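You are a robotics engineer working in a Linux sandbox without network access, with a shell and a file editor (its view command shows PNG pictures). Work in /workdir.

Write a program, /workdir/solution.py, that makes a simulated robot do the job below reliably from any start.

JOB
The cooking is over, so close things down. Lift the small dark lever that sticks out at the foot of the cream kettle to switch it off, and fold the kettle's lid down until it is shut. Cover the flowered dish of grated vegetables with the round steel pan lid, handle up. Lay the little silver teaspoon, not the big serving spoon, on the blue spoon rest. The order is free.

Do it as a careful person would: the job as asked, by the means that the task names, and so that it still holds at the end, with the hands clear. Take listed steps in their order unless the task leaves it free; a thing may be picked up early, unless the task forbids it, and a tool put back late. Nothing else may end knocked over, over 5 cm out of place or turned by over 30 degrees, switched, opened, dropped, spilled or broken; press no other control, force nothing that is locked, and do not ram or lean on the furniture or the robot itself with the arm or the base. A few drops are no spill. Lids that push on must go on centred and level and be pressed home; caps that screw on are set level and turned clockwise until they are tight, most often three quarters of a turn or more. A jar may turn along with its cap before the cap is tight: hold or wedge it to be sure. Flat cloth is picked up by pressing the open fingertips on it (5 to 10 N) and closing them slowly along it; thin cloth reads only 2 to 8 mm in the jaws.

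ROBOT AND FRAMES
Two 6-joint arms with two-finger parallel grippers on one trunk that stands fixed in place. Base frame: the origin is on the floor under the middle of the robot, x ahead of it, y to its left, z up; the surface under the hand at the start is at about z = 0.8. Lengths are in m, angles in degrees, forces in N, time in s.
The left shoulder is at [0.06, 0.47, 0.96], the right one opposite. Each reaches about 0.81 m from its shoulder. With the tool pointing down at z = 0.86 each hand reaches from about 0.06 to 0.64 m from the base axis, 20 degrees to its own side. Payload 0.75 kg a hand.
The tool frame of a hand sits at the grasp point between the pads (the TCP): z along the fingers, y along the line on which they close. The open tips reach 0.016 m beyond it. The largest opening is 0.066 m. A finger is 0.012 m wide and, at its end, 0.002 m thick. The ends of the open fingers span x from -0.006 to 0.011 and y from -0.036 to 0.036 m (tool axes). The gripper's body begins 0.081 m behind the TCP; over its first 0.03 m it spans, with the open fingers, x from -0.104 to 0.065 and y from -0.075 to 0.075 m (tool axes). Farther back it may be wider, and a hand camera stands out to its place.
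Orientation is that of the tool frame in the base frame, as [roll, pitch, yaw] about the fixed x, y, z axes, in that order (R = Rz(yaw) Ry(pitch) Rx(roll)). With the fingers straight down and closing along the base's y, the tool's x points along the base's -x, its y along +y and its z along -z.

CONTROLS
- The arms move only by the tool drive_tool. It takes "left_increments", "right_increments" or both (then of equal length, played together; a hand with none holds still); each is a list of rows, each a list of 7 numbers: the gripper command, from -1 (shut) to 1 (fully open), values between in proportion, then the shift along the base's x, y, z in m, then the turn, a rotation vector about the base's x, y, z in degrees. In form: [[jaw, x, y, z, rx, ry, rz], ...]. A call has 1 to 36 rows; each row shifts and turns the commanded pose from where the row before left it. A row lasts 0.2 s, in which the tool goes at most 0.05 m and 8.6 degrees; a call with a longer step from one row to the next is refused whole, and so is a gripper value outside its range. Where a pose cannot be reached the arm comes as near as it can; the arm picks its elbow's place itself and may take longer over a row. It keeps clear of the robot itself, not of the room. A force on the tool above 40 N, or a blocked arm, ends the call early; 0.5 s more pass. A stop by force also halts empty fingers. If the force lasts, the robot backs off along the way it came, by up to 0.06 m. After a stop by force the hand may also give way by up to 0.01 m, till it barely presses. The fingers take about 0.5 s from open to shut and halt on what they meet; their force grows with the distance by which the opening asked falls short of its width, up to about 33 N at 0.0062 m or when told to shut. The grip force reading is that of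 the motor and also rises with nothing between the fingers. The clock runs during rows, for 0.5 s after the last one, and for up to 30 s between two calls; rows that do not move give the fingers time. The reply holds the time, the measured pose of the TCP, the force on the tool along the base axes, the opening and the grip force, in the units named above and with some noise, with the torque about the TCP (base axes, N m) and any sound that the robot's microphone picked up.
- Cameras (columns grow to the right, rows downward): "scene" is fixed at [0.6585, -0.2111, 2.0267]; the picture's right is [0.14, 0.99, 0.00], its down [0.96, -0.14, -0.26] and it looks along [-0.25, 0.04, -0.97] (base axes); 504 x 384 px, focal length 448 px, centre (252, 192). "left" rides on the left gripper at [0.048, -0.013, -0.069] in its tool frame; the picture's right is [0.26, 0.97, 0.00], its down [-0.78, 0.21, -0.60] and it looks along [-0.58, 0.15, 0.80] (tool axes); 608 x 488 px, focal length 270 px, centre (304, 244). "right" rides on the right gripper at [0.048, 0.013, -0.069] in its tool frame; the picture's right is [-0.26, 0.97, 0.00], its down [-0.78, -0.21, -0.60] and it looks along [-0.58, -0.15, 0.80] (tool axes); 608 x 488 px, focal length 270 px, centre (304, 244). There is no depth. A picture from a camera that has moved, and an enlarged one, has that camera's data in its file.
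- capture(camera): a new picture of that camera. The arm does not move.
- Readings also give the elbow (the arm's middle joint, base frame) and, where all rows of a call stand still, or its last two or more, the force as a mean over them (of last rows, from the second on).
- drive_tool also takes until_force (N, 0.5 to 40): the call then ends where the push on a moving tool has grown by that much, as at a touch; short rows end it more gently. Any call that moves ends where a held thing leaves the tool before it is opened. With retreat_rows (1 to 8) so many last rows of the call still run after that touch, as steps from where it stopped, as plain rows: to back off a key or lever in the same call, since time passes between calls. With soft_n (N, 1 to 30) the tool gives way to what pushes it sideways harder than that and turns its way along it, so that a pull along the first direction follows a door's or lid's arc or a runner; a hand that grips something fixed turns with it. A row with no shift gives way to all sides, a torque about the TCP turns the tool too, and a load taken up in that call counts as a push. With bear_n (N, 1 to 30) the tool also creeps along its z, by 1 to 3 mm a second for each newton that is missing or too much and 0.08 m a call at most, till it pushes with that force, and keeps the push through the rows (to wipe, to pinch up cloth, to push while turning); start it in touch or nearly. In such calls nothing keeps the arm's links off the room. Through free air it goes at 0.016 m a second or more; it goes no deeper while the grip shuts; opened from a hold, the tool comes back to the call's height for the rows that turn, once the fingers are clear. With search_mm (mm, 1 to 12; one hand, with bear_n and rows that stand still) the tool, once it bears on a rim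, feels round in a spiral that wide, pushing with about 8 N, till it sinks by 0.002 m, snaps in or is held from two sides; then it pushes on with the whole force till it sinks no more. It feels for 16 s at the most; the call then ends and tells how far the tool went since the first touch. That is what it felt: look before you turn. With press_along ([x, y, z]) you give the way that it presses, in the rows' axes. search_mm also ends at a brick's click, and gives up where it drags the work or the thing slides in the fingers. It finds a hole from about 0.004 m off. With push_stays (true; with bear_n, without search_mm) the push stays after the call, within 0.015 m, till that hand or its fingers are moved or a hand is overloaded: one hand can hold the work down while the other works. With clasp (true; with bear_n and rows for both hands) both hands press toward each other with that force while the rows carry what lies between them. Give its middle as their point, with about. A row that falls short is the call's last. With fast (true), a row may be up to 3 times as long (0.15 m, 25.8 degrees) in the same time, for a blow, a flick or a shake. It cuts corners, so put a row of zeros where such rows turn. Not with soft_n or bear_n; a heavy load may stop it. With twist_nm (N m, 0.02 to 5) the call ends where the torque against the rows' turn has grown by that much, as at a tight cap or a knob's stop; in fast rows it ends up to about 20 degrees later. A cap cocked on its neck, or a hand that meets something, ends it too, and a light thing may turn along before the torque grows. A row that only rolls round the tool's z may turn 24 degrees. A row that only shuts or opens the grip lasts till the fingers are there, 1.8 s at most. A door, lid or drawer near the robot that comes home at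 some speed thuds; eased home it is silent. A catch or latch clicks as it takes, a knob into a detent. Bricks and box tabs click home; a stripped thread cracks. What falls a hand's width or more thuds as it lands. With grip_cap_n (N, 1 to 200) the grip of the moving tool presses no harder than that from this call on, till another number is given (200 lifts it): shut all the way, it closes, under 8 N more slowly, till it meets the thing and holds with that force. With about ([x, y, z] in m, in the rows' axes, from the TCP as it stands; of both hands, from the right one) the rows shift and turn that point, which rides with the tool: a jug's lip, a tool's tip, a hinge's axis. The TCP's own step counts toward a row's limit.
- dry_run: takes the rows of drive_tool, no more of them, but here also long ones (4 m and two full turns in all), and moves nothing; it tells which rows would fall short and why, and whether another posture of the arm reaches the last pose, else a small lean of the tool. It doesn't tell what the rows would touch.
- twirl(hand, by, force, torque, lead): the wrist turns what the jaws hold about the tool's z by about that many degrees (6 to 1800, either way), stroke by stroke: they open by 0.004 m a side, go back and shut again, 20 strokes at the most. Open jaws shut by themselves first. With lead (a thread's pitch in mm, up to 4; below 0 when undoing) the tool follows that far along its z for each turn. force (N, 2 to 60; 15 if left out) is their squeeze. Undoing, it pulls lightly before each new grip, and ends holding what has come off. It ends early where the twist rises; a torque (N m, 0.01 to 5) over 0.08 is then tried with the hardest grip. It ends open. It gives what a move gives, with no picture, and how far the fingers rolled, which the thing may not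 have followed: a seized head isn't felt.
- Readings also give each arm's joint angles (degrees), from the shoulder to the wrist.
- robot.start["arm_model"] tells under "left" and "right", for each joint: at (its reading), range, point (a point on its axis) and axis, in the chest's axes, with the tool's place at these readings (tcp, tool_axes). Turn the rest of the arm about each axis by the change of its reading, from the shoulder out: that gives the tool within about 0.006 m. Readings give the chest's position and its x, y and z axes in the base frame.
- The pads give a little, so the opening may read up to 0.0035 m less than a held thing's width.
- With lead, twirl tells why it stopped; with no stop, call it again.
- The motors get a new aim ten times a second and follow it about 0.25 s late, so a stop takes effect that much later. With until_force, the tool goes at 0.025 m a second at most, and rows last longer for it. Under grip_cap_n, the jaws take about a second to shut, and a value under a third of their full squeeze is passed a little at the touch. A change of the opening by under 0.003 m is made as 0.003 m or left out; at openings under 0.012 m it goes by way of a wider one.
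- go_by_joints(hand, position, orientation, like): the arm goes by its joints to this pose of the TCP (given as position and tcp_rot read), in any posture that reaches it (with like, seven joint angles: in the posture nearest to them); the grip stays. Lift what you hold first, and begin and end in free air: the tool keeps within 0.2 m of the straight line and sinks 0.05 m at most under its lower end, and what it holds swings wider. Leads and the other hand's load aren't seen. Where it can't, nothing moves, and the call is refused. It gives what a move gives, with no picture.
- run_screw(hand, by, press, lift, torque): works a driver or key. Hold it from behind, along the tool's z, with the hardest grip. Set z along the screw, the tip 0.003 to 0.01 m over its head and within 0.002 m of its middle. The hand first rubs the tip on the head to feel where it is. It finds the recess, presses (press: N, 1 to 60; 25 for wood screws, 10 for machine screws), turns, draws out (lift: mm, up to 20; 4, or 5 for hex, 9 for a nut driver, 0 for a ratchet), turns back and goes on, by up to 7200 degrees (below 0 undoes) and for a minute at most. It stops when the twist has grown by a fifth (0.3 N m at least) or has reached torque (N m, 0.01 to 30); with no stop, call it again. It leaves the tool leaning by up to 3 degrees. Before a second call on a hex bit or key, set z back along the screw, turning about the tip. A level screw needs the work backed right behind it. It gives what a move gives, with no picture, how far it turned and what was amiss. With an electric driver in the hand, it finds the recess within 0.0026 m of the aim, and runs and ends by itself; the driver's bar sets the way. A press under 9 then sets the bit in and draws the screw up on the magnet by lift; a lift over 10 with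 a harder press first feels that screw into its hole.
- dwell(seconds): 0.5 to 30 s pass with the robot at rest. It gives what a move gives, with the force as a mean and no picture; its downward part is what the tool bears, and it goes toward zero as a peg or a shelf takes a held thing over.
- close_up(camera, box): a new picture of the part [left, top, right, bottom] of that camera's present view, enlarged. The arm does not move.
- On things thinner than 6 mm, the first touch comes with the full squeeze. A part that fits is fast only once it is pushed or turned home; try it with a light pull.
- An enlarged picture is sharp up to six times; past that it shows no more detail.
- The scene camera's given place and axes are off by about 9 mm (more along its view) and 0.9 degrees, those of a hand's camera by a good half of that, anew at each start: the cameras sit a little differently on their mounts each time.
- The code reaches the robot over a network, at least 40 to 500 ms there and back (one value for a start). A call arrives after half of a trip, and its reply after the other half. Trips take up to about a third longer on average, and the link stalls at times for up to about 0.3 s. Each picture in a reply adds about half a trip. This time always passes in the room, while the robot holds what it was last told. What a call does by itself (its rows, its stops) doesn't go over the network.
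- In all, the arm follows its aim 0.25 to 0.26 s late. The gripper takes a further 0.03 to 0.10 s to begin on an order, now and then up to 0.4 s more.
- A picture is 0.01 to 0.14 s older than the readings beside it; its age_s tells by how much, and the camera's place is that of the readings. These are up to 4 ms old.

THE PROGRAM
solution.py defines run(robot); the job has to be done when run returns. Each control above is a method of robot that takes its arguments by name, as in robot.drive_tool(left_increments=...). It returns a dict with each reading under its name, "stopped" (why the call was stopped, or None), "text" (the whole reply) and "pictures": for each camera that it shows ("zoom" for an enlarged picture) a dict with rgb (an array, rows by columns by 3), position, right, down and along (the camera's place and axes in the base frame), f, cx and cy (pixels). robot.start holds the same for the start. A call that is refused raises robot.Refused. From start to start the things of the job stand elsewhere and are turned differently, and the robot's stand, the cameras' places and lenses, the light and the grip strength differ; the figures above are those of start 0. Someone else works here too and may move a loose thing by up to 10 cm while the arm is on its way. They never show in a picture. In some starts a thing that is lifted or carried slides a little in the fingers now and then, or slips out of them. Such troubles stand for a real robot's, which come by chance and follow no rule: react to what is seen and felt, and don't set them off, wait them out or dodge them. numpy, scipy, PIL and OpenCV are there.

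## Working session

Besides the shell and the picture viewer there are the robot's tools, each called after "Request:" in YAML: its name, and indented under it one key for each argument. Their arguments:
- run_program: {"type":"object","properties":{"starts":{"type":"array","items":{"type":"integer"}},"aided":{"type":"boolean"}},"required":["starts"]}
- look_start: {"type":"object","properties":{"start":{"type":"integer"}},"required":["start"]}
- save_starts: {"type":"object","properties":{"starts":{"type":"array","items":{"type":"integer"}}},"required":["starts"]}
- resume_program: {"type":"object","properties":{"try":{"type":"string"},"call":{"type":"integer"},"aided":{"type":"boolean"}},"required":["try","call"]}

Start 0 reads:
time: 0.0
left_position: [0.3009, 0.4701, 1.1969]
left_tcp_rot: [-180.0, -0.4, 180.0]
left_contact_force: [0.3, 0.1, 0.3]
left_moment: [-0.01, 0.04, 0.0]
left_width: 0.0659
left_finger_force: 0.0
left_joint angles: [-0.1, -16.3, 0.0, 80.2, 0.0, 116.6, -0.1]
left_elbow: [0.033, 0.47, 1.2652]
right_position: [0.2841, -0.2119, 1.2]
right_tcp_rot: [-179.6, -0.3, -179.9]
right_contact_force: [-0.6, -0.1, 0.8]
right_moment: [-0.01, 0.01, 0.02]
right_width: 0.0659
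right_finger_force: 0.1
right_joint angles: [49.0, 4.2, 0.0, 57.0, 0.0, 119.4, 48.9]
right_elbow: [0.113, -0.409, 1.255]
chest position: [0.0, -0.0, 0.9599]
chest axes: [[1.0, -0.0002, 0.0], [0.0002, 1.0, 0.0], [0.0, 0.0, 1.0]]
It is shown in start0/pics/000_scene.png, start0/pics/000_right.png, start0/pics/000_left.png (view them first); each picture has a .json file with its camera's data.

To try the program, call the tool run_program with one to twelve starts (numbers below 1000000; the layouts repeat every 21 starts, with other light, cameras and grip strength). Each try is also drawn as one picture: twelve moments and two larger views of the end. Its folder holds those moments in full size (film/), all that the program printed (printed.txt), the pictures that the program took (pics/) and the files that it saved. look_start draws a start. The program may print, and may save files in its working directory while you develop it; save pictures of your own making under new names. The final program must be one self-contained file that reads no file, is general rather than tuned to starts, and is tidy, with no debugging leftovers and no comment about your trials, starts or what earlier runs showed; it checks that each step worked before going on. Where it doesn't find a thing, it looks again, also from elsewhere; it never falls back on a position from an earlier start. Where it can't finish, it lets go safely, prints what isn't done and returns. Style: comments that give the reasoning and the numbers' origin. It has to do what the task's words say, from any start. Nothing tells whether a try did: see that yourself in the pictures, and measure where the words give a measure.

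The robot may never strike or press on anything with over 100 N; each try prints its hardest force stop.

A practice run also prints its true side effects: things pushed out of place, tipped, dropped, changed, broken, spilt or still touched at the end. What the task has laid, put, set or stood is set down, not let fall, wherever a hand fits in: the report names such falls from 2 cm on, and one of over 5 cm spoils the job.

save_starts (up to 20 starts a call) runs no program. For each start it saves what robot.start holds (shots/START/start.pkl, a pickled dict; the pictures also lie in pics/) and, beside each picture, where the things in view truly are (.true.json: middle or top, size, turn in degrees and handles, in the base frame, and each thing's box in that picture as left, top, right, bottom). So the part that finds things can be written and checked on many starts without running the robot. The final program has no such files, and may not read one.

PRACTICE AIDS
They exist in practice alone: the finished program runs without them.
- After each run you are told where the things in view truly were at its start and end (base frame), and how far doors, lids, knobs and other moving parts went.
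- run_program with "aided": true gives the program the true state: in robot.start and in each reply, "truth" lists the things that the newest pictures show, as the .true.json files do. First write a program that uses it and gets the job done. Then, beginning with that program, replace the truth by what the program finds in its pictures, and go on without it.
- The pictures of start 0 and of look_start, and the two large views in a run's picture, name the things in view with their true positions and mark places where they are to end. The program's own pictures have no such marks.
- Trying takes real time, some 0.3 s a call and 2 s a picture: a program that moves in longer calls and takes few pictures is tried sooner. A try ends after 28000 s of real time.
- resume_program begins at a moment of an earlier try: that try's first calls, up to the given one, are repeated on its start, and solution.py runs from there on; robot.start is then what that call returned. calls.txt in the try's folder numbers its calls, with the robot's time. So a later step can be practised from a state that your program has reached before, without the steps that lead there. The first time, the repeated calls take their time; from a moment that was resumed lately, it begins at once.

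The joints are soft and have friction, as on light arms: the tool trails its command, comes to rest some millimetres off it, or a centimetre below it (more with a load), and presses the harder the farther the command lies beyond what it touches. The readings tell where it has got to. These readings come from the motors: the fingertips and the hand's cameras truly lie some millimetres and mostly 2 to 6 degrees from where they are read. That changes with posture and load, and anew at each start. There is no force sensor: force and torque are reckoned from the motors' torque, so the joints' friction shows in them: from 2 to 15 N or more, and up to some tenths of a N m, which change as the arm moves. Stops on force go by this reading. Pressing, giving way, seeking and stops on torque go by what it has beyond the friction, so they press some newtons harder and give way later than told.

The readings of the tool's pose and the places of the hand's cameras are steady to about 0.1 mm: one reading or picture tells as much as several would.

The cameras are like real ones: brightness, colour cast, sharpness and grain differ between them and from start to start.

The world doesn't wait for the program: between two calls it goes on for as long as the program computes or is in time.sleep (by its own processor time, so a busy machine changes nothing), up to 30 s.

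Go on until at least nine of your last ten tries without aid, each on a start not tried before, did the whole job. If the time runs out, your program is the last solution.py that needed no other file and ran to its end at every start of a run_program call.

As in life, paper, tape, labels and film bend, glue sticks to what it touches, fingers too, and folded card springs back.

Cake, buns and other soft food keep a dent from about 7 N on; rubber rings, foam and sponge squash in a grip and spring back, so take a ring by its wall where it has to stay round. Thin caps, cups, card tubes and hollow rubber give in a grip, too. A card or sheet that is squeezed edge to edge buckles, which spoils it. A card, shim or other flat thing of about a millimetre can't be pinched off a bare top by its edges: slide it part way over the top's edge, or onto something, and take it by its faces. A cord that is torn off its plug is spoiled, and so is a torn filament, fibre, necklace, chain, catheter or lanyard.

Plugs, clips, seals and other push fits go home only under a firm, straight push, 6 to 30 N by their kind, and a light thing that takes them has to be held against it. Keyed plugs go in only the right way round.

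```bash
cd /workdir; ls -laR . | head -60; cat start0/pics/*.json; nproc; free -g; python3 -c "import sys, numpy, scipy, cv2, PIL; print(sys.version, numpy.__version__, scipy.__version__, cv2.__version__, PIL.__version__)"; pip list 2>/dev/null
```

```text
.:
total 16
drwxr-xr-x  4 agent agent 4096 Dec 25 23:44 .
drwxr-xr-x 22 root  root  4096 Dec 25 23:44 ..
drwxr-xr-x  2 agent agent 4096 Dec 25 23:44 pics
drwxr-xr-x  3 agent agent 4096 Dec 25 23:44 start0

./pics:
total 8
drwxr-xr-x 2 agent agent 4096 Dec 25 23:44 .
drwxr-xr-x 4 agent agent 4096 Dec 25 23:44 ..

./start0:
total 12
drwxr-xr-x 3 agent agent 4096 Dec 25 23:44 .
drwxr-xr-x 4 agent agent 4096 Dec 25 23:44 ..
drwxr-xr-x 2 agent agent 4096 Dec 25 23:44 pics

./start0/pics:
total 1144
drwxr-xr-x 2 agent agent   4096 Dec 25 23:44 .
drwxr-xr-x 3 agent agent   4096 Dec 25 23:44 ..
-rw-r--r-- 1 agent agent    195 Jan  1  1970 000_left.json
-rw-r--r-- 1 agent agent 417131 Jan  1  1970 000_left.png
-rw-r--r-- 1 agent agent    201 Jan  1  1970 000_right.json
-rw-r--r-- 1 agent agent 382139 Jan  1  1970 000_right.png
-rw-r--r-- 1 agent agent    198 Jan  1  1970 000_scene.json
-rw-r--r-- 1 agent agent 345410 Jan  1  1970 000_scene.png
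{"position": [0.2543, 0.4583, 1.2665], "right": [-0.2561, 0.9666, 0.0024], "down": [0.7809, 0.2054, 0.59], "along": [0.5698, 0.153, -0.8074], "f": 270.4, "cx": 304.0, "cy": 244.0, "age_s": 0.075}{"position": [0.2366, -0.1976, 1.2686], "right": [0.2554, 0.9668, -0.0088], "down": [0.7798, -0.2007, 0.5931], "along": [0.5716, -0.1584, -0.8051], "f": 270.4, "cx": 304.0, "cy": 244.0, "age_s": 0.077}{"position": [0.6585, -0.2111, 2.0267], "right": [0.1401, 0.9901, 0.0], "down": [0.9573, -0.1355, -0.2552], "along": [-0.2527, 0.0358, -0.9669], "f": 448.2, "cx": 252.0, "cy": 192.0, "age_s": 0.101}2
               total        used        free      shared  buff/cache   available
Mem:               3           0           3           0           0           3
Swap:              0           0           0
3.13.15 (main, Aug  5 2026, 12:25:43) [GCC 15.3.0] 2.3.5 1.16.1 4.12.0 12.3.0
```

View /workdir/start0/pics/000_scene.png

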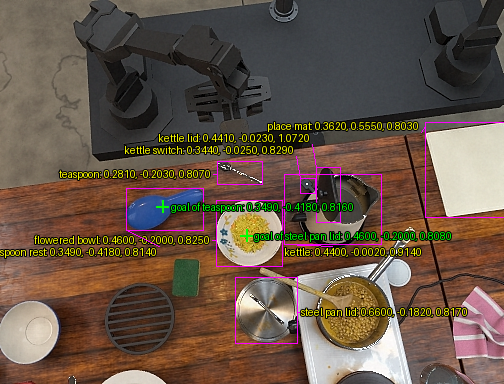

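View /workdir/start0/pics/000_right.png

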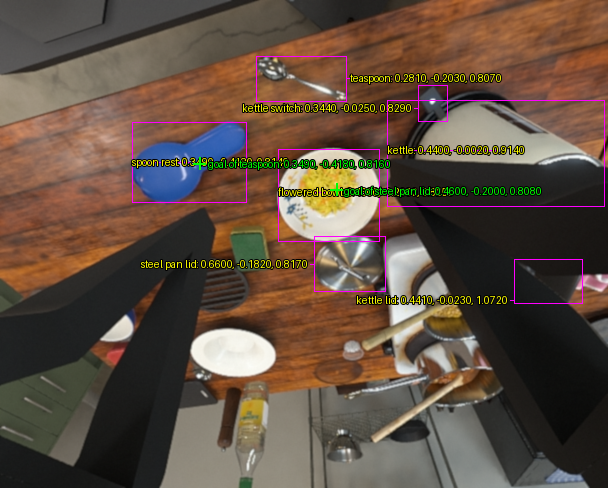

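View /workdir/start0/pics/000_left.png

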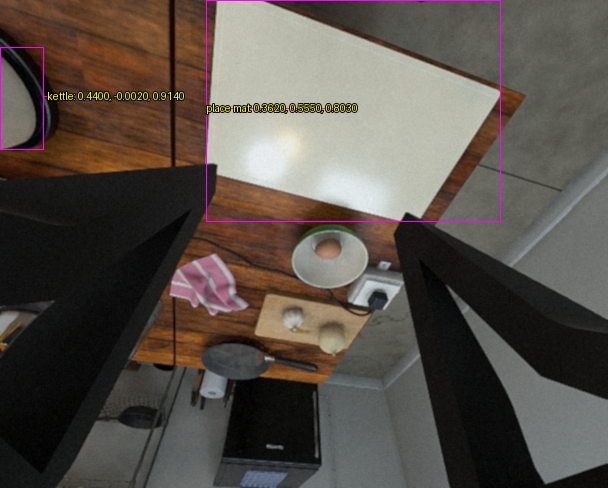

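Request:
save_starts:
  starts: [0,1,2,3,4,5,6,7,8,9,10,11,12,13,14,15,16,17,18,19]

```text
shots/0: start.pkl, pics/000_scene.true.json, pics/000_right.true.json, pics/000_left.true.json
shots/1: start.pkl, pics/000_scene.true.json, pics/000_right.true.json, pics/000_left.true.json
shots/2: start.pkl, pics/000_scene.true.json, pics/000_right.true.json, pics/000_left.true.json
shots/3: start.pkl, pics/000_scene.true.json, pics/000_right.true.json, pics/000_left.true.json
shots/4: start.pkl, pics/000_scene.true.json, pics/000_right.true.json, pics/000_left.true.json
shots/5: start.pkl, pics/000_scene.true.json, pics/000_right.true.json, pics/000_left.true.json
shots/6: start.pkl, pics/000_scene.true.json, pics/000_right.true.json, pics/000_left.true.json
shots/7: start.pkl, pics/000_scene.true.json, pics/000_right.true.json, pics/000_left.true.json
shots/8: start.pkl, pics/000_scene.true.json, pics/000_right.true.json, pics/000_left.true.json
shots/9: start.pkl, pics/000_scene.true.json, pics/000_right.true.json, pics/000_left.true.json
shots/10: start.pkl, pics/000_scene.true.json, pics/000_right.true.json, pics/000_left.true.json
shots/11: start.pkl, pics/000_scene.true.json, pics/000_right.true.json, pics/000_left.true.json
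shots/12: start.pkl, pics/000_scene.true.json, pics/000_right.true.json, pics/000_left.true.json
shots/13: start.pkl, pics/000_scene.true.json, pics/000_right.true.json, pics/000_left.true.json
shots/14: start.pkl, pics/000_scene.true.json, pics/000_right.true.json, pics/000_left.true.json
shots/15: start.pkl, pics/000_scene.true.json, pics/000_right.true.json, pics/000_left.true.json
shots/16: start.pkl, pics/000_scene.true.json, pics/000_right.true.json, pics/000_left.true.json
shots/17: start.pkl, pics/000_scene.true.json, pics/000_right.true.json, pics/000_left.true.json
shots/18: start.pkl, pics/000_scene.true.json, pics/000_right.true.json, pics/000_left.true.json
shots/19: start.pkl, pics/000_scene.true.json, pics/000_right.true.json, pics/000_left.true.json
```

Request:
look_start:
  start: 1

```text
time: 0.0
left_position: [0.3008, 0.4703, 1.194]
left_tcp_rot: [-180.0, -0.5, 179.9]
left_contact_force: [-0.9, -0.3, 0.0]
left_moment: [-0.03, -0.05, -0.04]
left_width: 0.0659
left_finger_force: 0.1
left_joint angles: [0.0, -16.5, 0.0, 81.0, 0.0, 116.0, -0.2]
left_elbow: [0.0319, 0.4699, 1.2651]
right_position: [0.2499, -0.1469, 1.1996]
right_tcp_rot: [-179.5, -0.4, -179.9]
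right_contact_force: [1.6, 2.2, 1.0]
right_moment: [-0.01, 0.02, 0.03]
right_width: 0.0659
right_finger_force: 0.0
right_joint angles: [59.5, 12.4, 0.0, 45.5, 0.2, 122.7, 59.4]
right_elbow: [0.1221, -0.3642, 1.2399]
chest position: [-0.0001, -0.0, 0.96]
chest axes: [[1.0, 0.0, 0.0], [0.0, 1.0, 0.0], [0.0, 0.0, 1.0]]
pictures: runs/002_start1/pics/000_scene.png, runs/002_start1/pics/000_right.png, runs/002_start1/pics/000_left.png
```

```bash
cd /workdir; ls; ls -R shots/0 runs; cat shots/0/pics/000_scene.true.json; echo; cat shots/0/pics/000_right.true.json
```

```text
pics
runs
shots
start0
runs:
002_start1

runs/002_start1:
pics

runs/002_start1/pics:
000_left.json
000_left.png
000_right.json
000_right.png
000_scene.json
000_scene.png

shots/0:
pics
start.pkl

shots/0/pics:
000_left.json
000_left.png
000_left.true.json
000_right.json
000_right.png
000_right.true.json
000_scene.json
000_scene.png
000_scene.true.json
{"time_s": 0.0, "things": [{"name": "kettle switch", "centre": [0.344, -0.025, 0.829], "handles": [[0.339, -0.028, 0.831]], "moves": "turns", "axis": [0.5, -0.87, 0.0], "pivot": [0.377, -0.006, 0.838], "now": 14.0, "shut_open": [0.0, 14.0], "box": [300, 178, 315, 193]}, {"name": "kettle lid", "centre": [0.441, -0.023, 1.072], "handles": [[0.44, -0.044, 1.092]], "moves": "turns", "axis": [1.0, 0.0, 0.0], "pivot": [0.44, -0.032, 1.015], "now": 81.7, "shut_open": [0.0, 82.0], "box": [316, 167, 340, 222]}, {"name": "steel pan lid", "centre": [0.66, -0.182, 0.817], "size": [0.164, 0.164, 0.035], "yaw": -90.0, "tilt": 0, "foot_top_z": [0.8, 0.835], "handles": [[0.66, -0.182, 0.831]], "box": [235, 277, 297, 343]}, {"name": "flowered bowl", "centre": [0.46, -0.2, 0.825], "size": [0.175, 0.172, 0.05], "yaw": -90.0, "tilt": 0, "foot_top_z": [0.8, 0.85], "box": [216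, 200, 282, 266]}, {"name": "teaspoon", "centre": [0.281, -0.203, 0.807], "size": [0.14, 0.029, 0.014], "yaw": -123.0, "tilt": 0, "foot_top_z": [0.8, 0.814], "handles": [[0.291, -0.187, 0.807]], "box": [217, 161, 262, 184]}, {"name": "spoon rest", "centre": [0.349, -0.418, 0.814], "size": [0.218, 0.095, 0.028], "yaw": -77.0, "tilt": 0, "foot_top_z": [0.8, 0.828], "box": [126, 188, 203, 230]}, {"name": "place mat", "centre": [0.362, 0.555, 0.803], "size": [0.42, 0.25, 0.006], "yaw": -90.0, "tilt": 0, "foot_top_z": [0.8, 0.806], "box": [425, 122, 504, 217]}, {"name": "kettle", "centre": [0.44, -0.002, 0.914], "size": [0.219, 0.156, 0.196], "yaw": -90.0, "tilt": 0, "foot_top_z": [0.816, 1.012], "handles": [[0.44, -0.095, 0.929]], "box": [284, 174, 381, 244]}]}
{"time_s": 0.0, "things": [{"name": "kettle switch", "centre": [0.344, -0.025, 0.829], "handles": [[0.339, -0.028, 0.831]], "moves": "turns", "axis": [0.5, -0.87, 0.0], "pivot": [0.377, -0.006, 0.838], "now": 14.0, "shut_open": [0.0, 14.0], "box": [418, 85, 447, 121]}, {"name": "kettle lid", "centre": [0.441, -0.023, 1.072], "handles": [[0.44, -0.044, 1.092]], "moves": "turns", "axis": [1.0, 0.0, 0.0], "pivot": [0.44, -0.032, 1.015], "now": 81.7, "shut_open": [0.0, 82.0], "box": [514, 259, 582, 303]}, {"name": "steel pan lid", "centre": [0.66, -0.182, 0.817], "size": [0.164, 0.164, 0.035], "yaw": -90.0, "tilt": 0, "foot_top_z": [0.8, 0.835], "handles": [[0.66, -0.182, 0.831]], "box": [314, 236, 385, 291]}, {"name": "flowered bowl", "centre": [0.46, -0.2, 0.825], "size": [0.175, 0.172, 0.05], "yaw": -90.0, "tilt": 0, "foot_top_z": [0.8, 0.85], "box": [278, 149, 379, 241]}, {"name": "teaspoon", "centre": [0.281, -0.203, 0.807], "size": [0.14, 0.029, 0.014], "yaw": -123.0, "tilt": 0, "foot_top_z": [0.8, 0.814], "handles":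 [[0.291, -0.187, 0.807]], "box": [256, 56, 346, 101]}, {"name": "spoon rest", "centre": [0.349, -0.418, 0.814], "size": [0.218, 0.095, 0.028], "yaw": -77.0, "tilt": 0, "foot_top_z": [0.8, 0.828], "box": [132, 122, 246, 202]}, {"name": "place mat", "centre": [0.362, 0.555, 0.803], "size": [0.42, 0.25, 0.006], "yaw": -90.0, "tilt": 0, "foot_top_z": [0.8, 0.806]}, {"name": "kettle", "centre": [0.44, -0.002, 0.914], "size": [0.219, 0.156, 0.196], "yaw": -90.0, "tilt": 0, "foot_top_z": [0.816, 1.012], "handles": [[0.44, -0.095, 0.929]], "box": [387, 100, 604, 206]}]}
```

Request:
save_starts:
  starts: [20,21,22,23,24,25,26,27,28,29,30,31,32,33,34,35,36,37,38,39]

```text
shots/20: start.pkl, pics/000_scene.true.json, pics/000_right.true.json, pics/000_left.true.json
shots/21: start.pkl, pics/000_scene.true.json, pics/000_right.true.json, pics/000_left.true.json
shots/22: start.pkl, pics/000_scene.true.json, pics/000_right.true.json, pics/000_left.true.json
shots/23: start.pkl, pics/000_scene.true.json, pics/000_right.true.json, pics/000_left.true.json
shots/24: start.pkl, pics/000_scene.true.json, pics/000_right.true.json, pics/000_left.true.json
shots/25: start.pkl, pics/000_scene.true.json, pics/000_right.true.json, pics/000_left.true.json
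shots/26: start.pkl, pics/000_scene.true.json, pics/000_right.true.json, pics/000_left.true.json
shots/27: start.pkl, pics/000_scene.true.json, pics/000_right.true.json, pics/000_left.true.json
shots/28: start.pkl, pics/000_scene.true.json, pics/000_right.true.json, pics/000_left.true.json
shots/29: start.pkl, pics/000_scene.true.json, pics/000_right.true.json, pics/000_left.true.json
shots/30: start.pkl, pics/000_scene.true.json, pics/000_right.true.json, pics/000_left.true.json
shots/31: start.pkl, pics/000_scene.true.json, pics/000_right.true.json, pics/000_left.true.json
shots/32: start.pkl, pics/000_scene.true.json, pics/000_right.true.json, pics/000_left.true.json
shots/33: start.pkl, pics/000_scene.true.json, pics/000_right.true.json, pics/000_left.true.json
shots/34: start.pkl, pics/000_scene.true.json, pics/000_right.true.json, pics/000_left.true.json
shots/35: start.pkl, pics/000_scene.true.json, pics/000_right.true.json, pics/000_left.true.json
shots/36: start.pkl, pics/000_scene.true.json, pics/000_right.true.json, pics/000_left.true.json
shots/37: start.pkl, pics/000_scene.true.json, pics/000_right.true.json, pics/000_left.true.json
shots/38: start.pkl, pics/000_scene.true.json, pics/000_right.true.json, pics/000_left.true.json
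shots/39: start.pkl, pics/000_scene.true.json, pics/000_right.true.json, pics/000_left.true.json
```

```bash
cd /workdir; mkdir -p tmp; cat > tmp/ls.py <<'E'
import json,pickle,numpy as np
from PIL import Image, ImageDraw
for s in range(40):
    T={}
    for c in ['scene','right','left']:
        for t in json.load(open(f'shots/{s}/pics/000_{c}.true.json'))['things']: T[t['name']]=t
    d=pickle.load(open(f'shots/{s}/start.pkl','rb'))
    def f(n): 
        t=T.get(n); 
        return f"{t['centre']} {t.get('yaw')}" if t else None
    print(s,'K',f('kettle'),'L',f('steel pan lid'),'B',f('flowered bowl'),'T',f('teaspoon'),'R',f('spoon rest'))
for s in range(22):
    T={}
    for c in ['scene','right','left']:
        for t in json.load(open(f'shots/{s}/pics/000_{c}.true.json'))['things']: T[t['name']]=t
    d=pickle.load(open(f'shots/{s}/start.pkl','rb'))
    print(s,{k:v for k,v in T['kettle switch'].items() if k not in('name','box','moves')}, [T[n]['size'] for n in ['kettle','steel pan lid','flowered bowl','teaspoon','spoon rest']])
    print('   ',{k:v for k,v in T['kettle lid'].items() if k not in('name','box','moves')}, d['right_position'],d['left_position'], d['pictures']['scene']['position'], d['pictures']['scene']['f'], list(T)[8:])
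print({k:(v if k not in('pictures',) else None) for k,v in d.items()})
for k in range(0,24,6):
    W=Image.new('RGB',(504*3,384*2))
    for i in range(6):
        d=pickle.load(open(f'shots/{k+i}/start.pkl','rb'))
        im=Image.fromarray(d['pictures']['scene']['rgb']); ImageDraw.Draw(im).text((5,5),str(k+i),fill='yellow')
        W.paste(im,(504*(i%3),384*(i//3)))
    W.save(f'tmp/sc{k}.png')
E
python3 tmp/ls.py
```

```text
0 K [0.44, -0.002, 0.914] -90.0 L [0.66, -0.182, 0.817] -90.0 B [0.46, -0.2, 0.825] -90.0 T [0.281, -0.203, 0.807] -123.0 R [0.349, -0.418, 0.814] -77.0
1 K [0.44, 0.099, 0.914] -90.0 L [0.66, -0.082, 0.817] -90.0 B [0.426, -0.12, 0.825] 92.0 T [0.294, -0.045, 0.807] -83.0 R [0.369, -0.384, 0.814] 138.0
2 K [0.44, 0.098, 0.914] -90.0 L [0.66, -0.082, 0.817] -90.0 B [0.46, -0.1, 0.825] -90.0 T [0.299, -0.051, 0.807] 111.0 R [0.39, -0.357, 0.814] -77.0
3 K [0.49, -0.001, 0.914] -90.0 L [0.71, -0.182, 0.817] -90.0 B [0.51, -0.2, 0.825] -90.0 T [0.314, -0.176, 0.807] -99.0 R [0.422, -0.421, 0.814] 79.0
4 K [0.44, 0.048, 0.914] -90.0 L [0.66, -0.132, 0.817] -90.0 B [0.46, -0.15, 0.825] -90.0 T [0.25, -0.14, 0.807] -102.0 R [0.388, -0.375, 0.814] 78.0
5 K [0.44, 0.048, 0.914] -90.0 L [0.66, -0.132, 0.817] -90.0 B [0.46, -0.15, 0.825] -90.0 T [0.247, -0.137, 0.807] -82.0 R [0.33, -0.399, 0.814] 122.0
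6 K [0.44, 0.048, 0.914] -90.0 L [0.66, -0.132, 0.817] -90.0 B [0.46, -0.15, 0.825] -90.0 T [0.275, -0.126, 0.807] 63.0 R [0.329, -0.426, 0.814] 70.0
7 K [0.44, 0.048, 0.914] -90.0 L [0.66, -0.132, 0.817] -90.0 B [0.46, -0.15, 0.825] -90.0 T [0.322, -0.102, 0.807] 69.0 R [0.352, -0.365, 0.814] 51.0
8 K [0.44, 0.049, 0.914] -90.0 L [0.66, -0.132, 0.817] -90.0 B [0.46, -0.15, 0.825] -90.0 T [0.307, -0.111, 0.807] -122.0 R [0.358, -0.349, 0.814] -8.0
9 K None L [0.66, -0.082, 0.817] -90.0 B [0.46, -0.1, 0.825] -90.0 T [0.246, -0.001, 0.807] 95.0 R [0.351, -0.258, 0.814] 177.0
10 K None L [0.66, -0.182, 0.817] -90.0 B [0.46, -0.2, 0.825] -90.0 T [0.281, -0.242, 0.807] 142.0 R [0.335, -0.409, 0.814] -171.0
11 K [0.49, -0.001, 0.914] -90.0 L [0.71, -0.182, 0.817] -90.0 B [0.51, -0.2, 0.825] -90.0 T [0.331, -0.186, 0.807] 152.0 R [0.334, -0.374, 0.814] -95.0
12 K [0.44, 0.048, 0.914] -90.0 L [0.66, -0.132, 0.817] -90.0 B [0.46, -0.15, 0.825] -90.0 T [0.319, -0.138, 0.807] -78.0 R [0.393, -0.424, 0.814] -77.0
13 K [0.44, 0.048, 0.914] -90.0 L [0.66, -0.132, 0.817] -90.0 B [0.46, -0.15, 0.825] -90.0 T [0.274, -0.156, 0.807] -90.0 R [0.323, -0.422, 0.814] -125.0
14 K [0.44, 0.048, 0.914] -90.0 L [0.66, -0.132, 0.817] -90.0 B [0.46, -0.15, 0.825] -90.0 T [0.309, -0.144, 0.807] -88.0 R [0.333, -0.383, 0.814] -112.0
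15 K [0.44, 0.048, 0.914] -90.0 L [0.66, -0.132, 0.817] -90.0 B [0.46, -0.15, 0.825] -90.0 T [0.317, -0.135, 0.807] 117.0 R [0.339, -0.396, 0.814] 59.0
16 K [0.44, 0.049, 0.914] -90.0 L [0.66, -0.132, 0.817] -90.0 B [0.46, -0.15, 0.825] -90.0 T [0.306, -0.17, 0.807] 80.0 R [0.354, -0.361, 0.814] -1.0
17 K [0.44, -0.001, 0.914] -90.0 L [0.66, -0.182, 0.817] -90.0 B [0.46, -0.2, 0.825] -90.0 T [0.288, -0.199, 0.807] -57.0 R [0.329, -0.42, 0.814] -165.0
18 K [0.44, -0.002, 0.914] -90.0 L [0.66, -0.182, 0.817] -90.0 B [0.46, -0.2, 0.825] -90.0 T [0.297, -0.15, 0.807] 54.0 R [0.282, -0.382, 0.814] 101.0
19 K [0.44, 0.048, 0.914] -90.0 L [0.66, -0.132, 0.817] -90.0 B [0.458, -0.166, 0.825] 178.0 T [0.295, -0.074, 0.807] 100.0 R [0.366, -0.416, 0.814] 174.0
20 K [0.44, 0.049, 0.914] -90.0 L [0.66, -0.132, 0.817] -90.0 B [0.46, -0.15, 0.825] -90.0 T [0.265, -0.093, 0.807] -117.0 R [0.315, -0.442, 0.814] 33.0
21 K [0.44, -0.001, 0.914] -90.0 L [0.66, -0.182, 0.817] -90.0 B [0.46, -0.2, 0.825] -90.0 T [0.281, -0.203, 0.807] -123.0 R [0.349, -0.418, 0.814] -77.0
22 K [0.44, 0.098, 0.914] -90.0 L [0.66, -0.082, 0.817] -90.0 B [0.426, -0.12, 0.825] 92.0 T [0.294, -0.045, 0.807] -83.0 R [0.369, -0.384, 0.814] 138.0
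23 K [0.44, 0.098, 0.914] -90.0 L [0.66, -0.082, 0.817] -90.0 B [0.46, -0.1, 0.825] -90.0 T [0.299, -0.051, 0.807] 111.0 R [0.39, -0.357, 0.814] -77.0
24 K None L [0.71, -0.182, 0.817] -90.0 B [0.51, -0.2, 0.825] -90.0 T [0.314, -0.176, 0.807] -99.0 R [0.422, -0.421, 0.814] 79.0
25 K [0.44, 0.049, 0.914] -90.0 L [0.66, -0.132, 0.817] -90.0 B [0.46, -0.15, 0.825] -90.0 T [0.25, -0.14, 0.807] -102.0 R [0.388, -0.375, 0.814] 78.0
26 K [0.44, 0.049, 0.914] -90.0 L [0.66, -0.132, 0.817] -90.0 B [0.46, -0.15, 0.825] -90.0 T [0.247, -0.137, 0.807] -82.0 R [0.33, -0.399, 0.814] 122.0
27 K [0.44, 0.048, 0.914] -90.0 L [0.66, -0.132, 0.817] -90.0 B [0.46, -0.15, 0.825] -90.0 T [0.275, -0.126, 0.807] 63.0 R [0.329, -0.426, 0.814] 70.0
28 K [0.44, 0.048, 0.914] -90.0 L [0.66, -0.132, 0.817] -90.0 B [0.46, -0.15, 0.825] -90.0 T [0.322, -0.102, 0.807] 69.0 R [0.352, -0.365, 0.814] 51.0
29 K [0.44, 0.048, 0.914] -90.0 L [0.66, -0.132, 0.817] -90.0 B [0.46, -0.15, 0.825] -90.0 T [0.307, -0.111, 0.807] -122.0 R [0.358, -0.349, 0.814] -8.0
30 K None L [0.66, -0.082, 0.817] -90.0 B [0.46, -0.1, 0.825] -90.0 T [0.246, -0.001, 0.807] 95.0 R [0.351, -0.258, 0.814] 177.0
31 K [0.44, -0.001, 0.914] -90.0 L [0.66, -0.182, 0.817] -90.0 B [0.46, -0.2, 0.825] -90.0 T [0.281, -0.242, 0.807] 142.0 R [0.335, -0.409, 0.814] -171.0
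32 K [0.49, -0.002, 0.914] -90.0 L [0.71, -0.182, 0.817] -90.0 B [0.51, -0.2, 0.825] -90.0 T [0.331, -0.186, 0.807] 152.0 R [0.334, -0.374, 0.814] -95.0
33 K [0.44, 0.048, 0.914] -90.0 L [0.66, -0.132, 0.817] -90.0 B [0.46, -0.15, 0.825] -90.0 T [0.319, -0.138, 0.807] -78.0 R [0.393, -0.424, 0.814] -77.0
34 K [0.44, 0.048, 0.914] -90.0 L [0.66, -0.132, 0.817] -90.0 B [0.46, -0.15, 0.825] -90.0 T [0.274, -0.156, 0.807] -90.0 R [0.323, -0.422, 0.814] -125.0
35 K [0.44, 0.049, 0.914] -90.0 L [0.66, -0.132, 0.817] -90.0 B [0.46, -0.15, 0.825] -90.0 T [0.309, -0.144, 0.807] -87.0 R [0.333, -0.383, 0.814] -112.0
36 K [0.44, 0.048, 0.914] -90.0 L [0.66, -0.132, 0.817] -90.0 B [0.46, -0.15, 0.825] -90.0 T [0.317, -0.135, 0.807] 117.0 R [0.339, -0.396, 0.814] 59.0
37 K [0.44, 0.048, 0.914] -90.0 L [0.66, -0.132, 0.817] -90.0 B [0.46, -0.15, 0.825] -90.0 T [0.306, -0.17, 0.807] 80.0 R [0.354, -0.361, 0.814] -1.0
38 K None L [0.66, -0.182, 0.817] -90.0 B [0.46, -0.2, 0.825] -90.0 T [0.288, -0.199, 0.807] -57.0 R [0.329, -0.42, 0.814] -165.0
39 K [0.44, -0.002, 0.914] -90.0 L [0.66, -0.182, 0.817] -90.0 B [0.46, -0.2, 0.825] -90.0 T [0.297, -0.15, 0.807] 54.0 R [0.282, -0.382, 0.814] 101.0
0 {'centre': [0.344, -0.025, 0.829], 'handles': [[0.339, -0.028, 0.831]], 'axis': [0.5, -0.87, 0.0], 'pivot': [0.377, -0.006, 0.838], 'now': 14.0, 'shut_open': [0.0, 14.0]} [[0.219, 0.156, 0.196], [0.164, 0.164, 0.035], [0.175, 0.172, 0.05], [0.14, 0.029, 0.014], [0.218, 0.095, 0.028]]
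    {'centre': [0.441, -0.023, 1.072], 'handles': [[0.44, -0.044, 1.092]], 'axis': [1.0, 0.0, 0.0], 'pivot': [0.44, -0.032, 1.015], 'now': 81.7, 'shut_open': [0.0, 82.0]} [0.2841, -0.2119, 1.2] [0.3009, 0.4701, 1.1969] [ 0.6585 -0.2111  2.0267] 448.2 []
1 {'centre': [0.344, 0.075, 0.829], 'handles': [[0.339, 0.072, 0.831]], 'axis': [0.5, -0.87, 0.0], 'pivot': [0.377, 0.094, 0.838], 'now': 14.0, 'shut_open': [0.0, 14.0]} [[0.219, 0.156, 0.196], [0.164, 0.164, 0.035], [0.175, 0.172, 0.05], [0.14, 0.029, 0.014], [0.218, 0.095, 0.028]]
    {'centre': [0.441, 0.077, 1.072], 'handles': [[0.44, 0.056, 1.092]], 'axis': [1.0, 0.0, 0.0], 'pivot': [0.44, 0.068, 1.015], 'now': 81.7, 'shut_open': [0.0, 82.0]} [0.2499, -0.1469, 1.1996] [0.3008, 0.4703, 1.194] [0.6216 0.0344 2.0336] 430.1 []
2 {'centre': [0.344, 0.075, 0.829], 'handles': [[0.339, 0.072, 0.831]], 'axis': [0.5, -0.87, 0.0], 'pivot': [0.377, 0.094, 0.838], 'now': 14.0, 'shut_open': [0.0, 14.0]} [[0.219, 0.156, 0.196], [0.164, 0.164, 0.035], [0.175, 0.172, 0.05], [0.14, 0.029, 0.014], [0.218, 0.095, 0.028]]
    {'centre': [0.441, 0.077, 1.072], 'handles': [[0.44, 0.056, 1.092]], 'axis': [1.0, 0.0, 0.0], 'pivot': [0.44, 0.068, 1.015], 'now': 81.7, 'shut_open': [0.0, 82.0]} [0.2532, -0.1423, 1.1999] [0.3006, 0.4703, 1.1581] [ 0.5867 -0.3396  1.9694] 414.7 []
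3 {'centre': [0.394, -0.025, 0.829], 'handles': [[0.389, -0.028, 0.831]], 'axis': [0.5, -0.87, 0.0], 'pivot': [0.427, -0.006, 0.838], 'now': 14.0, 'shut_open': [0.0, 14.0]} [[0.219, 0.156, 0.196], [0.164, 0.164, 0.035], [0.175, 0.172, 0.05], [0.14, 0.029, 0.014], [0.218, 0.095, 0.028]]
    {'centre': [0.491, -0.023, 1.072], 'handles': [[0.49, -0.044, 1.092]], 'axis': [1.0, 0.0, 0.0], 'pivot': [0.49, -0.032, 1.015], 'now': 81.7, 'shut_open': [0.0, 82.0]} [0.2786, -0.2191, 1.2001] [0.3005, 0.4699, 1.1962] [ 0.6669 -0.3247  2.0088] 405.0 []
4 {'centre': [0.344, 0.025, 0.829], 'handles': [[0.339, 0.022, 0.831]], 'axis': [0.5, -0.87, 0.0], 'pivot': [0.377, 0.044, 0.838], 'now': 14.0, 'shut_open': [0.0, 14.0]} [[0.219, 0.156, 0.196], [0.164, 0.164, 0.035], [0.175, 0.172, 0.05], [0.14, 0.029, 0.014], [0.218, 0.095, 0.028]]
    {'centre': [0.441, 0.027, 1.072], 'handles': [[0.44, 0.006, 1.092]], 'axis': [1.0, 0.0, 0.0], 'pivot': [0.44, 0.018, 1.015], 'now': 81.7, 'shut_open': [0.0, 82.0]} [0.2924, -0.2, 1.2002] [0.3008, 0.4698, 1.1961] [ 0.7262 -0.2143  1.9809] 388.3 []
5 {'centre': [0.344, 0.025, 0.829], 'handles': [[0.339, 0.022, 0.831]], 'axis': [0.5, -0.87, 0.0], 'pivot': [0.377, 0.044, 0.838], 'now': 14.0, 'shut_open': [0.0, 14.0]} [[0.219, 0.156, 0.196], [0.164, 0.164, 0.035], [0.175, 0.172, 0.05], [0.14, 0.029, 0.014], [0.218, 0.095, 0.028]]
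    {'centre': [0.441, 0.027, 1.072], 'handles': [[0.44, 0.006, 1.092]], 'axis': [1.0, 0.0, 0.0], 'pivot': [0.44, 0.018, 1.015], 'now': 81.7, 'shut_open': [0.0, 82.0]} [0.295, -0.1961, 1.2001] [0.3006, 0.4701, 1.1974] [ 0.6832 -0.1638  2.0165] 450.5 []
6 {'centre': [0.344, 0.025, 0.829], 'handles': [[0.339, 0.022, 0.831]], 'axis': [0.5, -0.87, 0.0], 'pivot': [0.377, 0.044, 0.838], 'now': 14.0, 'shut_open': [0.0, 14.0]} [[0.219, 0.156, 0.196], [0.164, 0.164, 0.035], [0.175, 0.172, 0.05], [0.14, 0.029, 0.014], [0.218, 0.095, 0.028]]
    {'centre': [0.441, 0.027, 1.072], 'handles': [[0.44, 0.006, 1.092]], 'axis': [1.0, 0.0, 0.0], 'pivot': [0.44, 0.018, 1.015], 'now': 81.7, 'shut_open': [0.0, 82.0]} [0.3037, -0.1835, 1.199] [0.301, 0.47, 1.1962] [ 0.7036 -0.129   2.0299] 431.1 []
7 {'centre': [0.344, 0.025, 0.829], 'handles': [[0.339, 0.022, 0.831]], 'axis': [0.5, -0.87, 0.0], 'pivot': [0.377, 0.044, 0.838], 'now': 14.0, 'shut_open': [0.0, 14.0]} [[0.219, 0.156, 0.196], [0.164, 0.164, 0.035], [0.175, 0.172, 0.05], [0.14, 0.029, 0.014], [0.218, 0.095, 0.028]]
    {'centre': [0.441, 0.027, 1.072], 'handles': [[0.44, 0.006, 1.092]], 'axis': [1.0, 0.0, 0.0], 'pivot': [0.44, 0.018, 1.015], 'now': 81.7, 'shut_open': [0.0, 82.0]} [0.3019, -0.1854, 1.1998] [0.301, 0.4701, 1.1963] [ 0.662  -0.284   1.9747] 391.7 []
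8 {'centre': [0.344, 0.025, 0.829], 'handles': [[0.339, 0.022, 0.831]], 'axis': [0.5, -0.87, 0.0], 'pivot': [0.377, 0.044, 0.838], 'now': 14.0, 'shut_open': [0.0, 14.0]} [[0.219, 0.156, 0.196], [0.164, 0.164, 0.035], [0.175, 0.172, 0.05], [0.14, 0.029, 0.014], [0.218, 0.095, 0.028]]
    {'centre': [0.441, 0.027, 1.072], 'handles': [[0.44, 0.006, 1.092]], 'axis': [1.0, 0.0, 0.0], 'pivot': [0.44, 0.018, 1.015], 'now': 81.7, 'shut_open': [0.0, 82.0]} [0.2932, -0.1985, 1.1997] [0.3006, 0.47, 1.1952] [ 0.544  -0.1303  1.9987] 446.8 []Traceback (most recent call last):
  File "/workdir/tmp/ls.py", line 17, in <module>
    print(s,{k:v for k,v in T['kettle switch'].items() if k not in('name','box','moves')}, [T[n]['size'] for n in ['kettle','steel pan lid','flowered bowl','teaspoon','spoon rest']])
                                                                                            ~^^^
KeyError: 'kettle'
```

```bash
cd /workdir; cat > tmp/ls2.py <<'E'
import json,pickle,numpy as np
from PIL import Image, ImageDraw
for s in range(9,22):
    T={}
    for c in ['scene','right','left']:
        for t in json.load(open(f'shots/{s}/pics/000_{c}.true.json'))['things']: T[t['name']]=t
    d=pickle.load(open(f'shots/{s}/start.pkl','rb'))
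    print(s,T.get('kettle switch',{}).get('centre'),T.get('kettle lid',{}).get('now'), d['right_position'],d['left_position'], d['pictures']['scene']['position'], d['pictures']['scene']['f'], list(T))
print({k:(v if k not in('pictures',) else None) for k,v in d.items()})
print({k:(v if k!='rgb' else v.shape) for k,v in d['pictures']['right'].items()})
for k in range(0,24,6):
    W=Image.new('RGB',(504*3,384*2))
    for i in range(6):
        d=pickle.load(open(f'shots/{k+i}/start.pkl','rb'))
        im=Image.fromarray(d['pictures']['scene']['rgb']); ImageDraw.Draw(im).text((5,5),str(k+i),fill='yellow')
        W.paste(im,(504*(i%3),384*(i//3)))
    W.save(f'tmp/sc{k}.png')
E
python3 tmp/ls2.py
```

```text
9 [0.344, 0.075, 0.829] 81.7 [0.3007, -0.4697, 1.1582] [0.3002, 0.4703, 1.1577] [0.5253 0.0134 1.9928] 326.2 ['kettle switch', 'kettle lid', 'steel pan lid', 'flowered bowl', 'teaspoon', 'spoon rest', 'place mat']
10 [0.344, -0.025, 0.829] 81.7 [0.306, -0.285, 1.2007] [0.3013, 0.4704, 1.1975] [ 0.5114 -0.1644  2.0275] 434.9 ['kettle switch', 'kettle lid', 'steel pan lid', 'flowered bowl', 'teaspoon', 'spoon rest', 'place mat']
11 [0.394, -0.025, 0.829] 81.7 [0.2875, -0.2074, 1.2003] [0.3005, 0.4697, 1.1969] [ 0.6106 -0.1908  2.0223] 456.1 ['kettle switch', 'kettle lid', 'steel pan lid', 'flowered bowl', 'teaspoon', 'spoon rest', 'place mat', 'kettle']
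12 [0.344, 0.025, 0.829] 81.7 [0.3041, -0.1826, 1.2] [0.3007, 0.4698, 1.1974] [ 0.5369 -0.1144  2.067 ] 527.5 ['kettle switch', 'kettle lid', 'steel pan lid', 'flowered bowl', 'teaspoon', 'spoon rest', 'place mat', 'kettle']
13 [0.344, 0.025, 0.829] 81.7 [0.3015, -0.1871, 1.1998] [0.3009, 0.4698, 1.1964] [5.3260e-01 1.1000e-03 2.0671e+00] 501.3 ['kettle switch', 'kettle lid', 'steel pan lid', 'flowered bowl', 'teaspoon', 'spoon rest', 'place mat', 'kettle']
14 [0.344, 0.025, 0.829] 81.7 [0.3011, -0.1867, 1.1997] [0.3006, 0.4703, 1.1966] [ 0.7277 -0.2254  1.9819] 385.5 ['kettle switch', 'kettle lid', 'steel pan lid', 'flowered bowl', 'teaspoon', 'spoon rest', 'kettle', 'place mat']
15 [0.344, 0.025, 0.829] 81.7 [0.2498, -0.1476, 1.1998] [0.3007, 0.4701, 1.197] [ 0.6168 -0.0146  2.0417] 416.4 ['kettle switch', 'kettle lid', 'steel pan lid', 'flowered bowl', 'teaspoon', 'spoon rest', 'kettle', 'place mat']
16 [0.344, 0.025, 0.829] 81.7 [0.2965, -0.1941, 1.1992] [0.3011, 0.4704, 1.1974] [ 0.6283 -0.2858  1.9359] 378.7 ['kettle switch', 'kettle lid', 'steel pan lid', 'flowered bowl', 'teaspoon', 'spoon rest', 'place mat', 'kettle']
17 [0.344, -0.025, 0.829] 81.7 [0.2707, -0.229, 1.2006] [0.3006, 0.4704, 1.1973] [ 0.6875 -0.0986  2.0128] 427.8 ['kettle switch', 'kettle lid', 'steel pan lid', 'flowered bowl', 'teaspoon', 'spoon rest', 'place mat', 'kettle']
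18 [0.344, -0.025, 0.829] 81.7 [0.2655, -0.2344, 1.2001] [0.3008, 0.47, 1.1951] [ 0.6218 -0.3097  1.9837] 404.5 ['kettle switch', 'kettle lid', 'steel pan lid', 'flowered bowl', 'teaspoon', 'spoon rest', 'place mat', 'kettle']
19 [0.344, 0.025, 0.829] 81.7 [0.284, -0.2116, 1.1999] [0.3009, 0.4703, 1.1976] [ 0.5594 -0.3243  1.9837] 411.3 ['kettle switch', 'kettle lid', 'steel pan lid', 'flowered bowl', 'teaspoon', 'spoon rest', 'place mat', 'kettle']
20 [0.344, 0.025, 0.829] 81.7 [0.2947, -0.1967, 1.1996] [0.3009, 0.47, 1.1965] [ 0.6536 -0.0751  2.0445] 423.8 ['kettle switch', 'kettle lid', 'steel pan lid', 'flowered bowl', 'teaspoon', 'spoon rest', 'place mat', 'kettle']
21 [0.344, -0.025, 0.829] 81.7 [0.2944, -0.1978, 1.1997] [0.3009, 0.4702, 1.1967] [ 0.7541 -0.0855  2.0128] 421.0 ['kettle switch', 'kettle lid', 'steel pan lid', 'flowered bowl', 'teaspoon', 'spoon rest', 'kettle', 'place mat']
{'stopped': None, 'text': 'time: 0.0\nleft_position: [0.3009, 0.4702, 1.1967]\nleft_tcp_rot: [180.0, -0.4, 180.0]\nleft_contact_force: [0.6, 0.1, 0.1]\nleft_moment: [0.02, 0.01, -0.01]\nleft_width: 0.066\nleft_finger_force: 0.0\nleft_joint angles: [-0.1, -16.3, 0.0, 80.3, 0.0, 116.5, -0.1]\nleft_elbow: [0.033, 0.4698, 1.265]\nright_position: [0.2944, -0.1978, 1.1997]\nright_tcp_rot: [-179.5, -0.3, -179.9]\nright_contact_force: [-0.6, -1.0, -0.2]\nright_moment: [-0.04, 0.01, 0.0]\nright_width: 0.066\nright_finger_force: 0.1\nright_joint angles: [49.3, 8.2, 0.0, 51.5, 0.0, 120.8, 49.2]\nright_elbow: [0.1261, -0.393, 1.248]\nchest position: [-0.0001, -0.0001, 0.9599]\nchest axes: [[1.0, 0.0, 0.0], [0.0, 1.0, 0.0], [0.0, 0.0, 1.0]]', 'time': 0.0, 'left_position': [0.3009, 0.4702, 1.1967], 'left_tcp_rot': [180.0, -0.4, 180.0], 'left_contact_force': [0.6, 0.1, 0.1], 'left_moment': [0.02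, 0.01, -0.01], 'left_width': 0.066, 'left_finger_force': 0.0, 'left_joint angles': [-0.1, -16.3, 0.0, 80.3, 0.0, 116.5, -0.1], 'left_elbow': [0.033, 0.4698, 1.265], 'right_position': [0.2944, -0.1978, 1.1997], 'right_tcp_rot': [-179.5, -0.3, -179.9], 'right_contact_force': [-0.6, -1.0, -0.2], 'right_moment': [-0.04, 0.01, 0.0], 'right_width': 0.066, 'right_finger_force': 0.1, 'right_joint angles': [49.3, 8.2, 0.0, 51.5, 0.0, 120.8, 49.2], 'right_elbow': [0.1261, -0.393, 1.248], 'chest position': [-0.0001, -0.0001, 0.9599], 'chest axes': [[1.0, 0.0, 0.0], [0.0, 1.0, 0.0], [0.0, 0.0, 1.0]], 'pictures': None, 'arm_model': {'left': {'at': [-0.06, -16.33, 0.0, 80.3, 0.02, 116.49, -0.06], 'range': [[-175.0, 175.0], [-104.0, 70.0], [0.0, 0.0], [2.0, 178.0], [-175.0, 175.0], [-105.0, 126.0], [-175.0, 175.0]], 'point': [[0.06, 0.47, -0.0481], [0.06, 0.47, 0.0], [0.06, 0.47, 0.0], [0.0328, 0.47, 0.3046], [0.2125, 0.4702, 0.3924], [0.3024, 0.4702, 0.4363], [0.3015, 0.4702, 0.3316]], 'axis': [[0.0, 0.0, -1.0], [-0.001, 1.0, 0.0], [0.0, 0.0, 0.0], [-0.001, 1.0, 0.0], [-0.8986, -0.0009, -0.4389], [-0.0009, 1.0, -0.0003], [0.008, 0.0003, 1.0]], 'slides': [False, False, False, False, False, False, False], 'tcp': [0.3008, 0.4702, 0.2366], 'tool_axes': [[-1.0, -0.0005, 0.0072], [-0.0005, 1.0, -0.0003], [-0.0072, -0.0003, -1.0]]}, 'right': {'at': [49.29, 8.23, 0.0, 51.54, -0.02, 120.82, 49.15], 'range': [[-175.0, 175.0], [-104.0, 70.0], [0.0, 0.0], [2.0, 178.0], [-175.0, 175.0], [-105.0, 126.0], [-175.0, 175.0]], 'point': [[0.06, -0.47, -0.048], [0.06, -0.47, 0.0], [0.06, -0.47, 0.0], [0.1265, -0.3928, 0.2884], [0.2392, -0.2618, 0.3891], [0.2955, -0.1963, 0.4394], [0.2949, -0.1971, 0.3347]], 'axis': [[0.0, 0.0, 1.0], [-0.758, 0.6523, 0.0], [0.0, 0.0, 0.0], [-0.758, 0.6523, 0.0], [0.5636,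 0.6549, 0.5034], [-0.7579, 0.6524, -0.0002], [-0.0065, -0.008, -0.9999]], 'slides': [False, False, False, False, False, False, False], 'tcp': [0.2943, -0.1979, 0.2397], 'tool_axes': [[-1.0, -0.0014, 0.0058], [-0.0015, 1.0, -0.008], [-0.0057, -0.008, -1.0]]}}}
{'position': array([ 0.2461, -0.1856,  1.2681]), 'right': array([ 0.2529,  0.9674, -0.0085]), 'down': array([ 0.7801, -0.1988,  0.5931]), 'along': array([ 0.5722, -0.1566, -0.805 ]), 'f': 270.4, 'cx': 304.0, 'cy': 244.0, 'age_s': 0.033, 'rgb': (488, 608, 3)}
```

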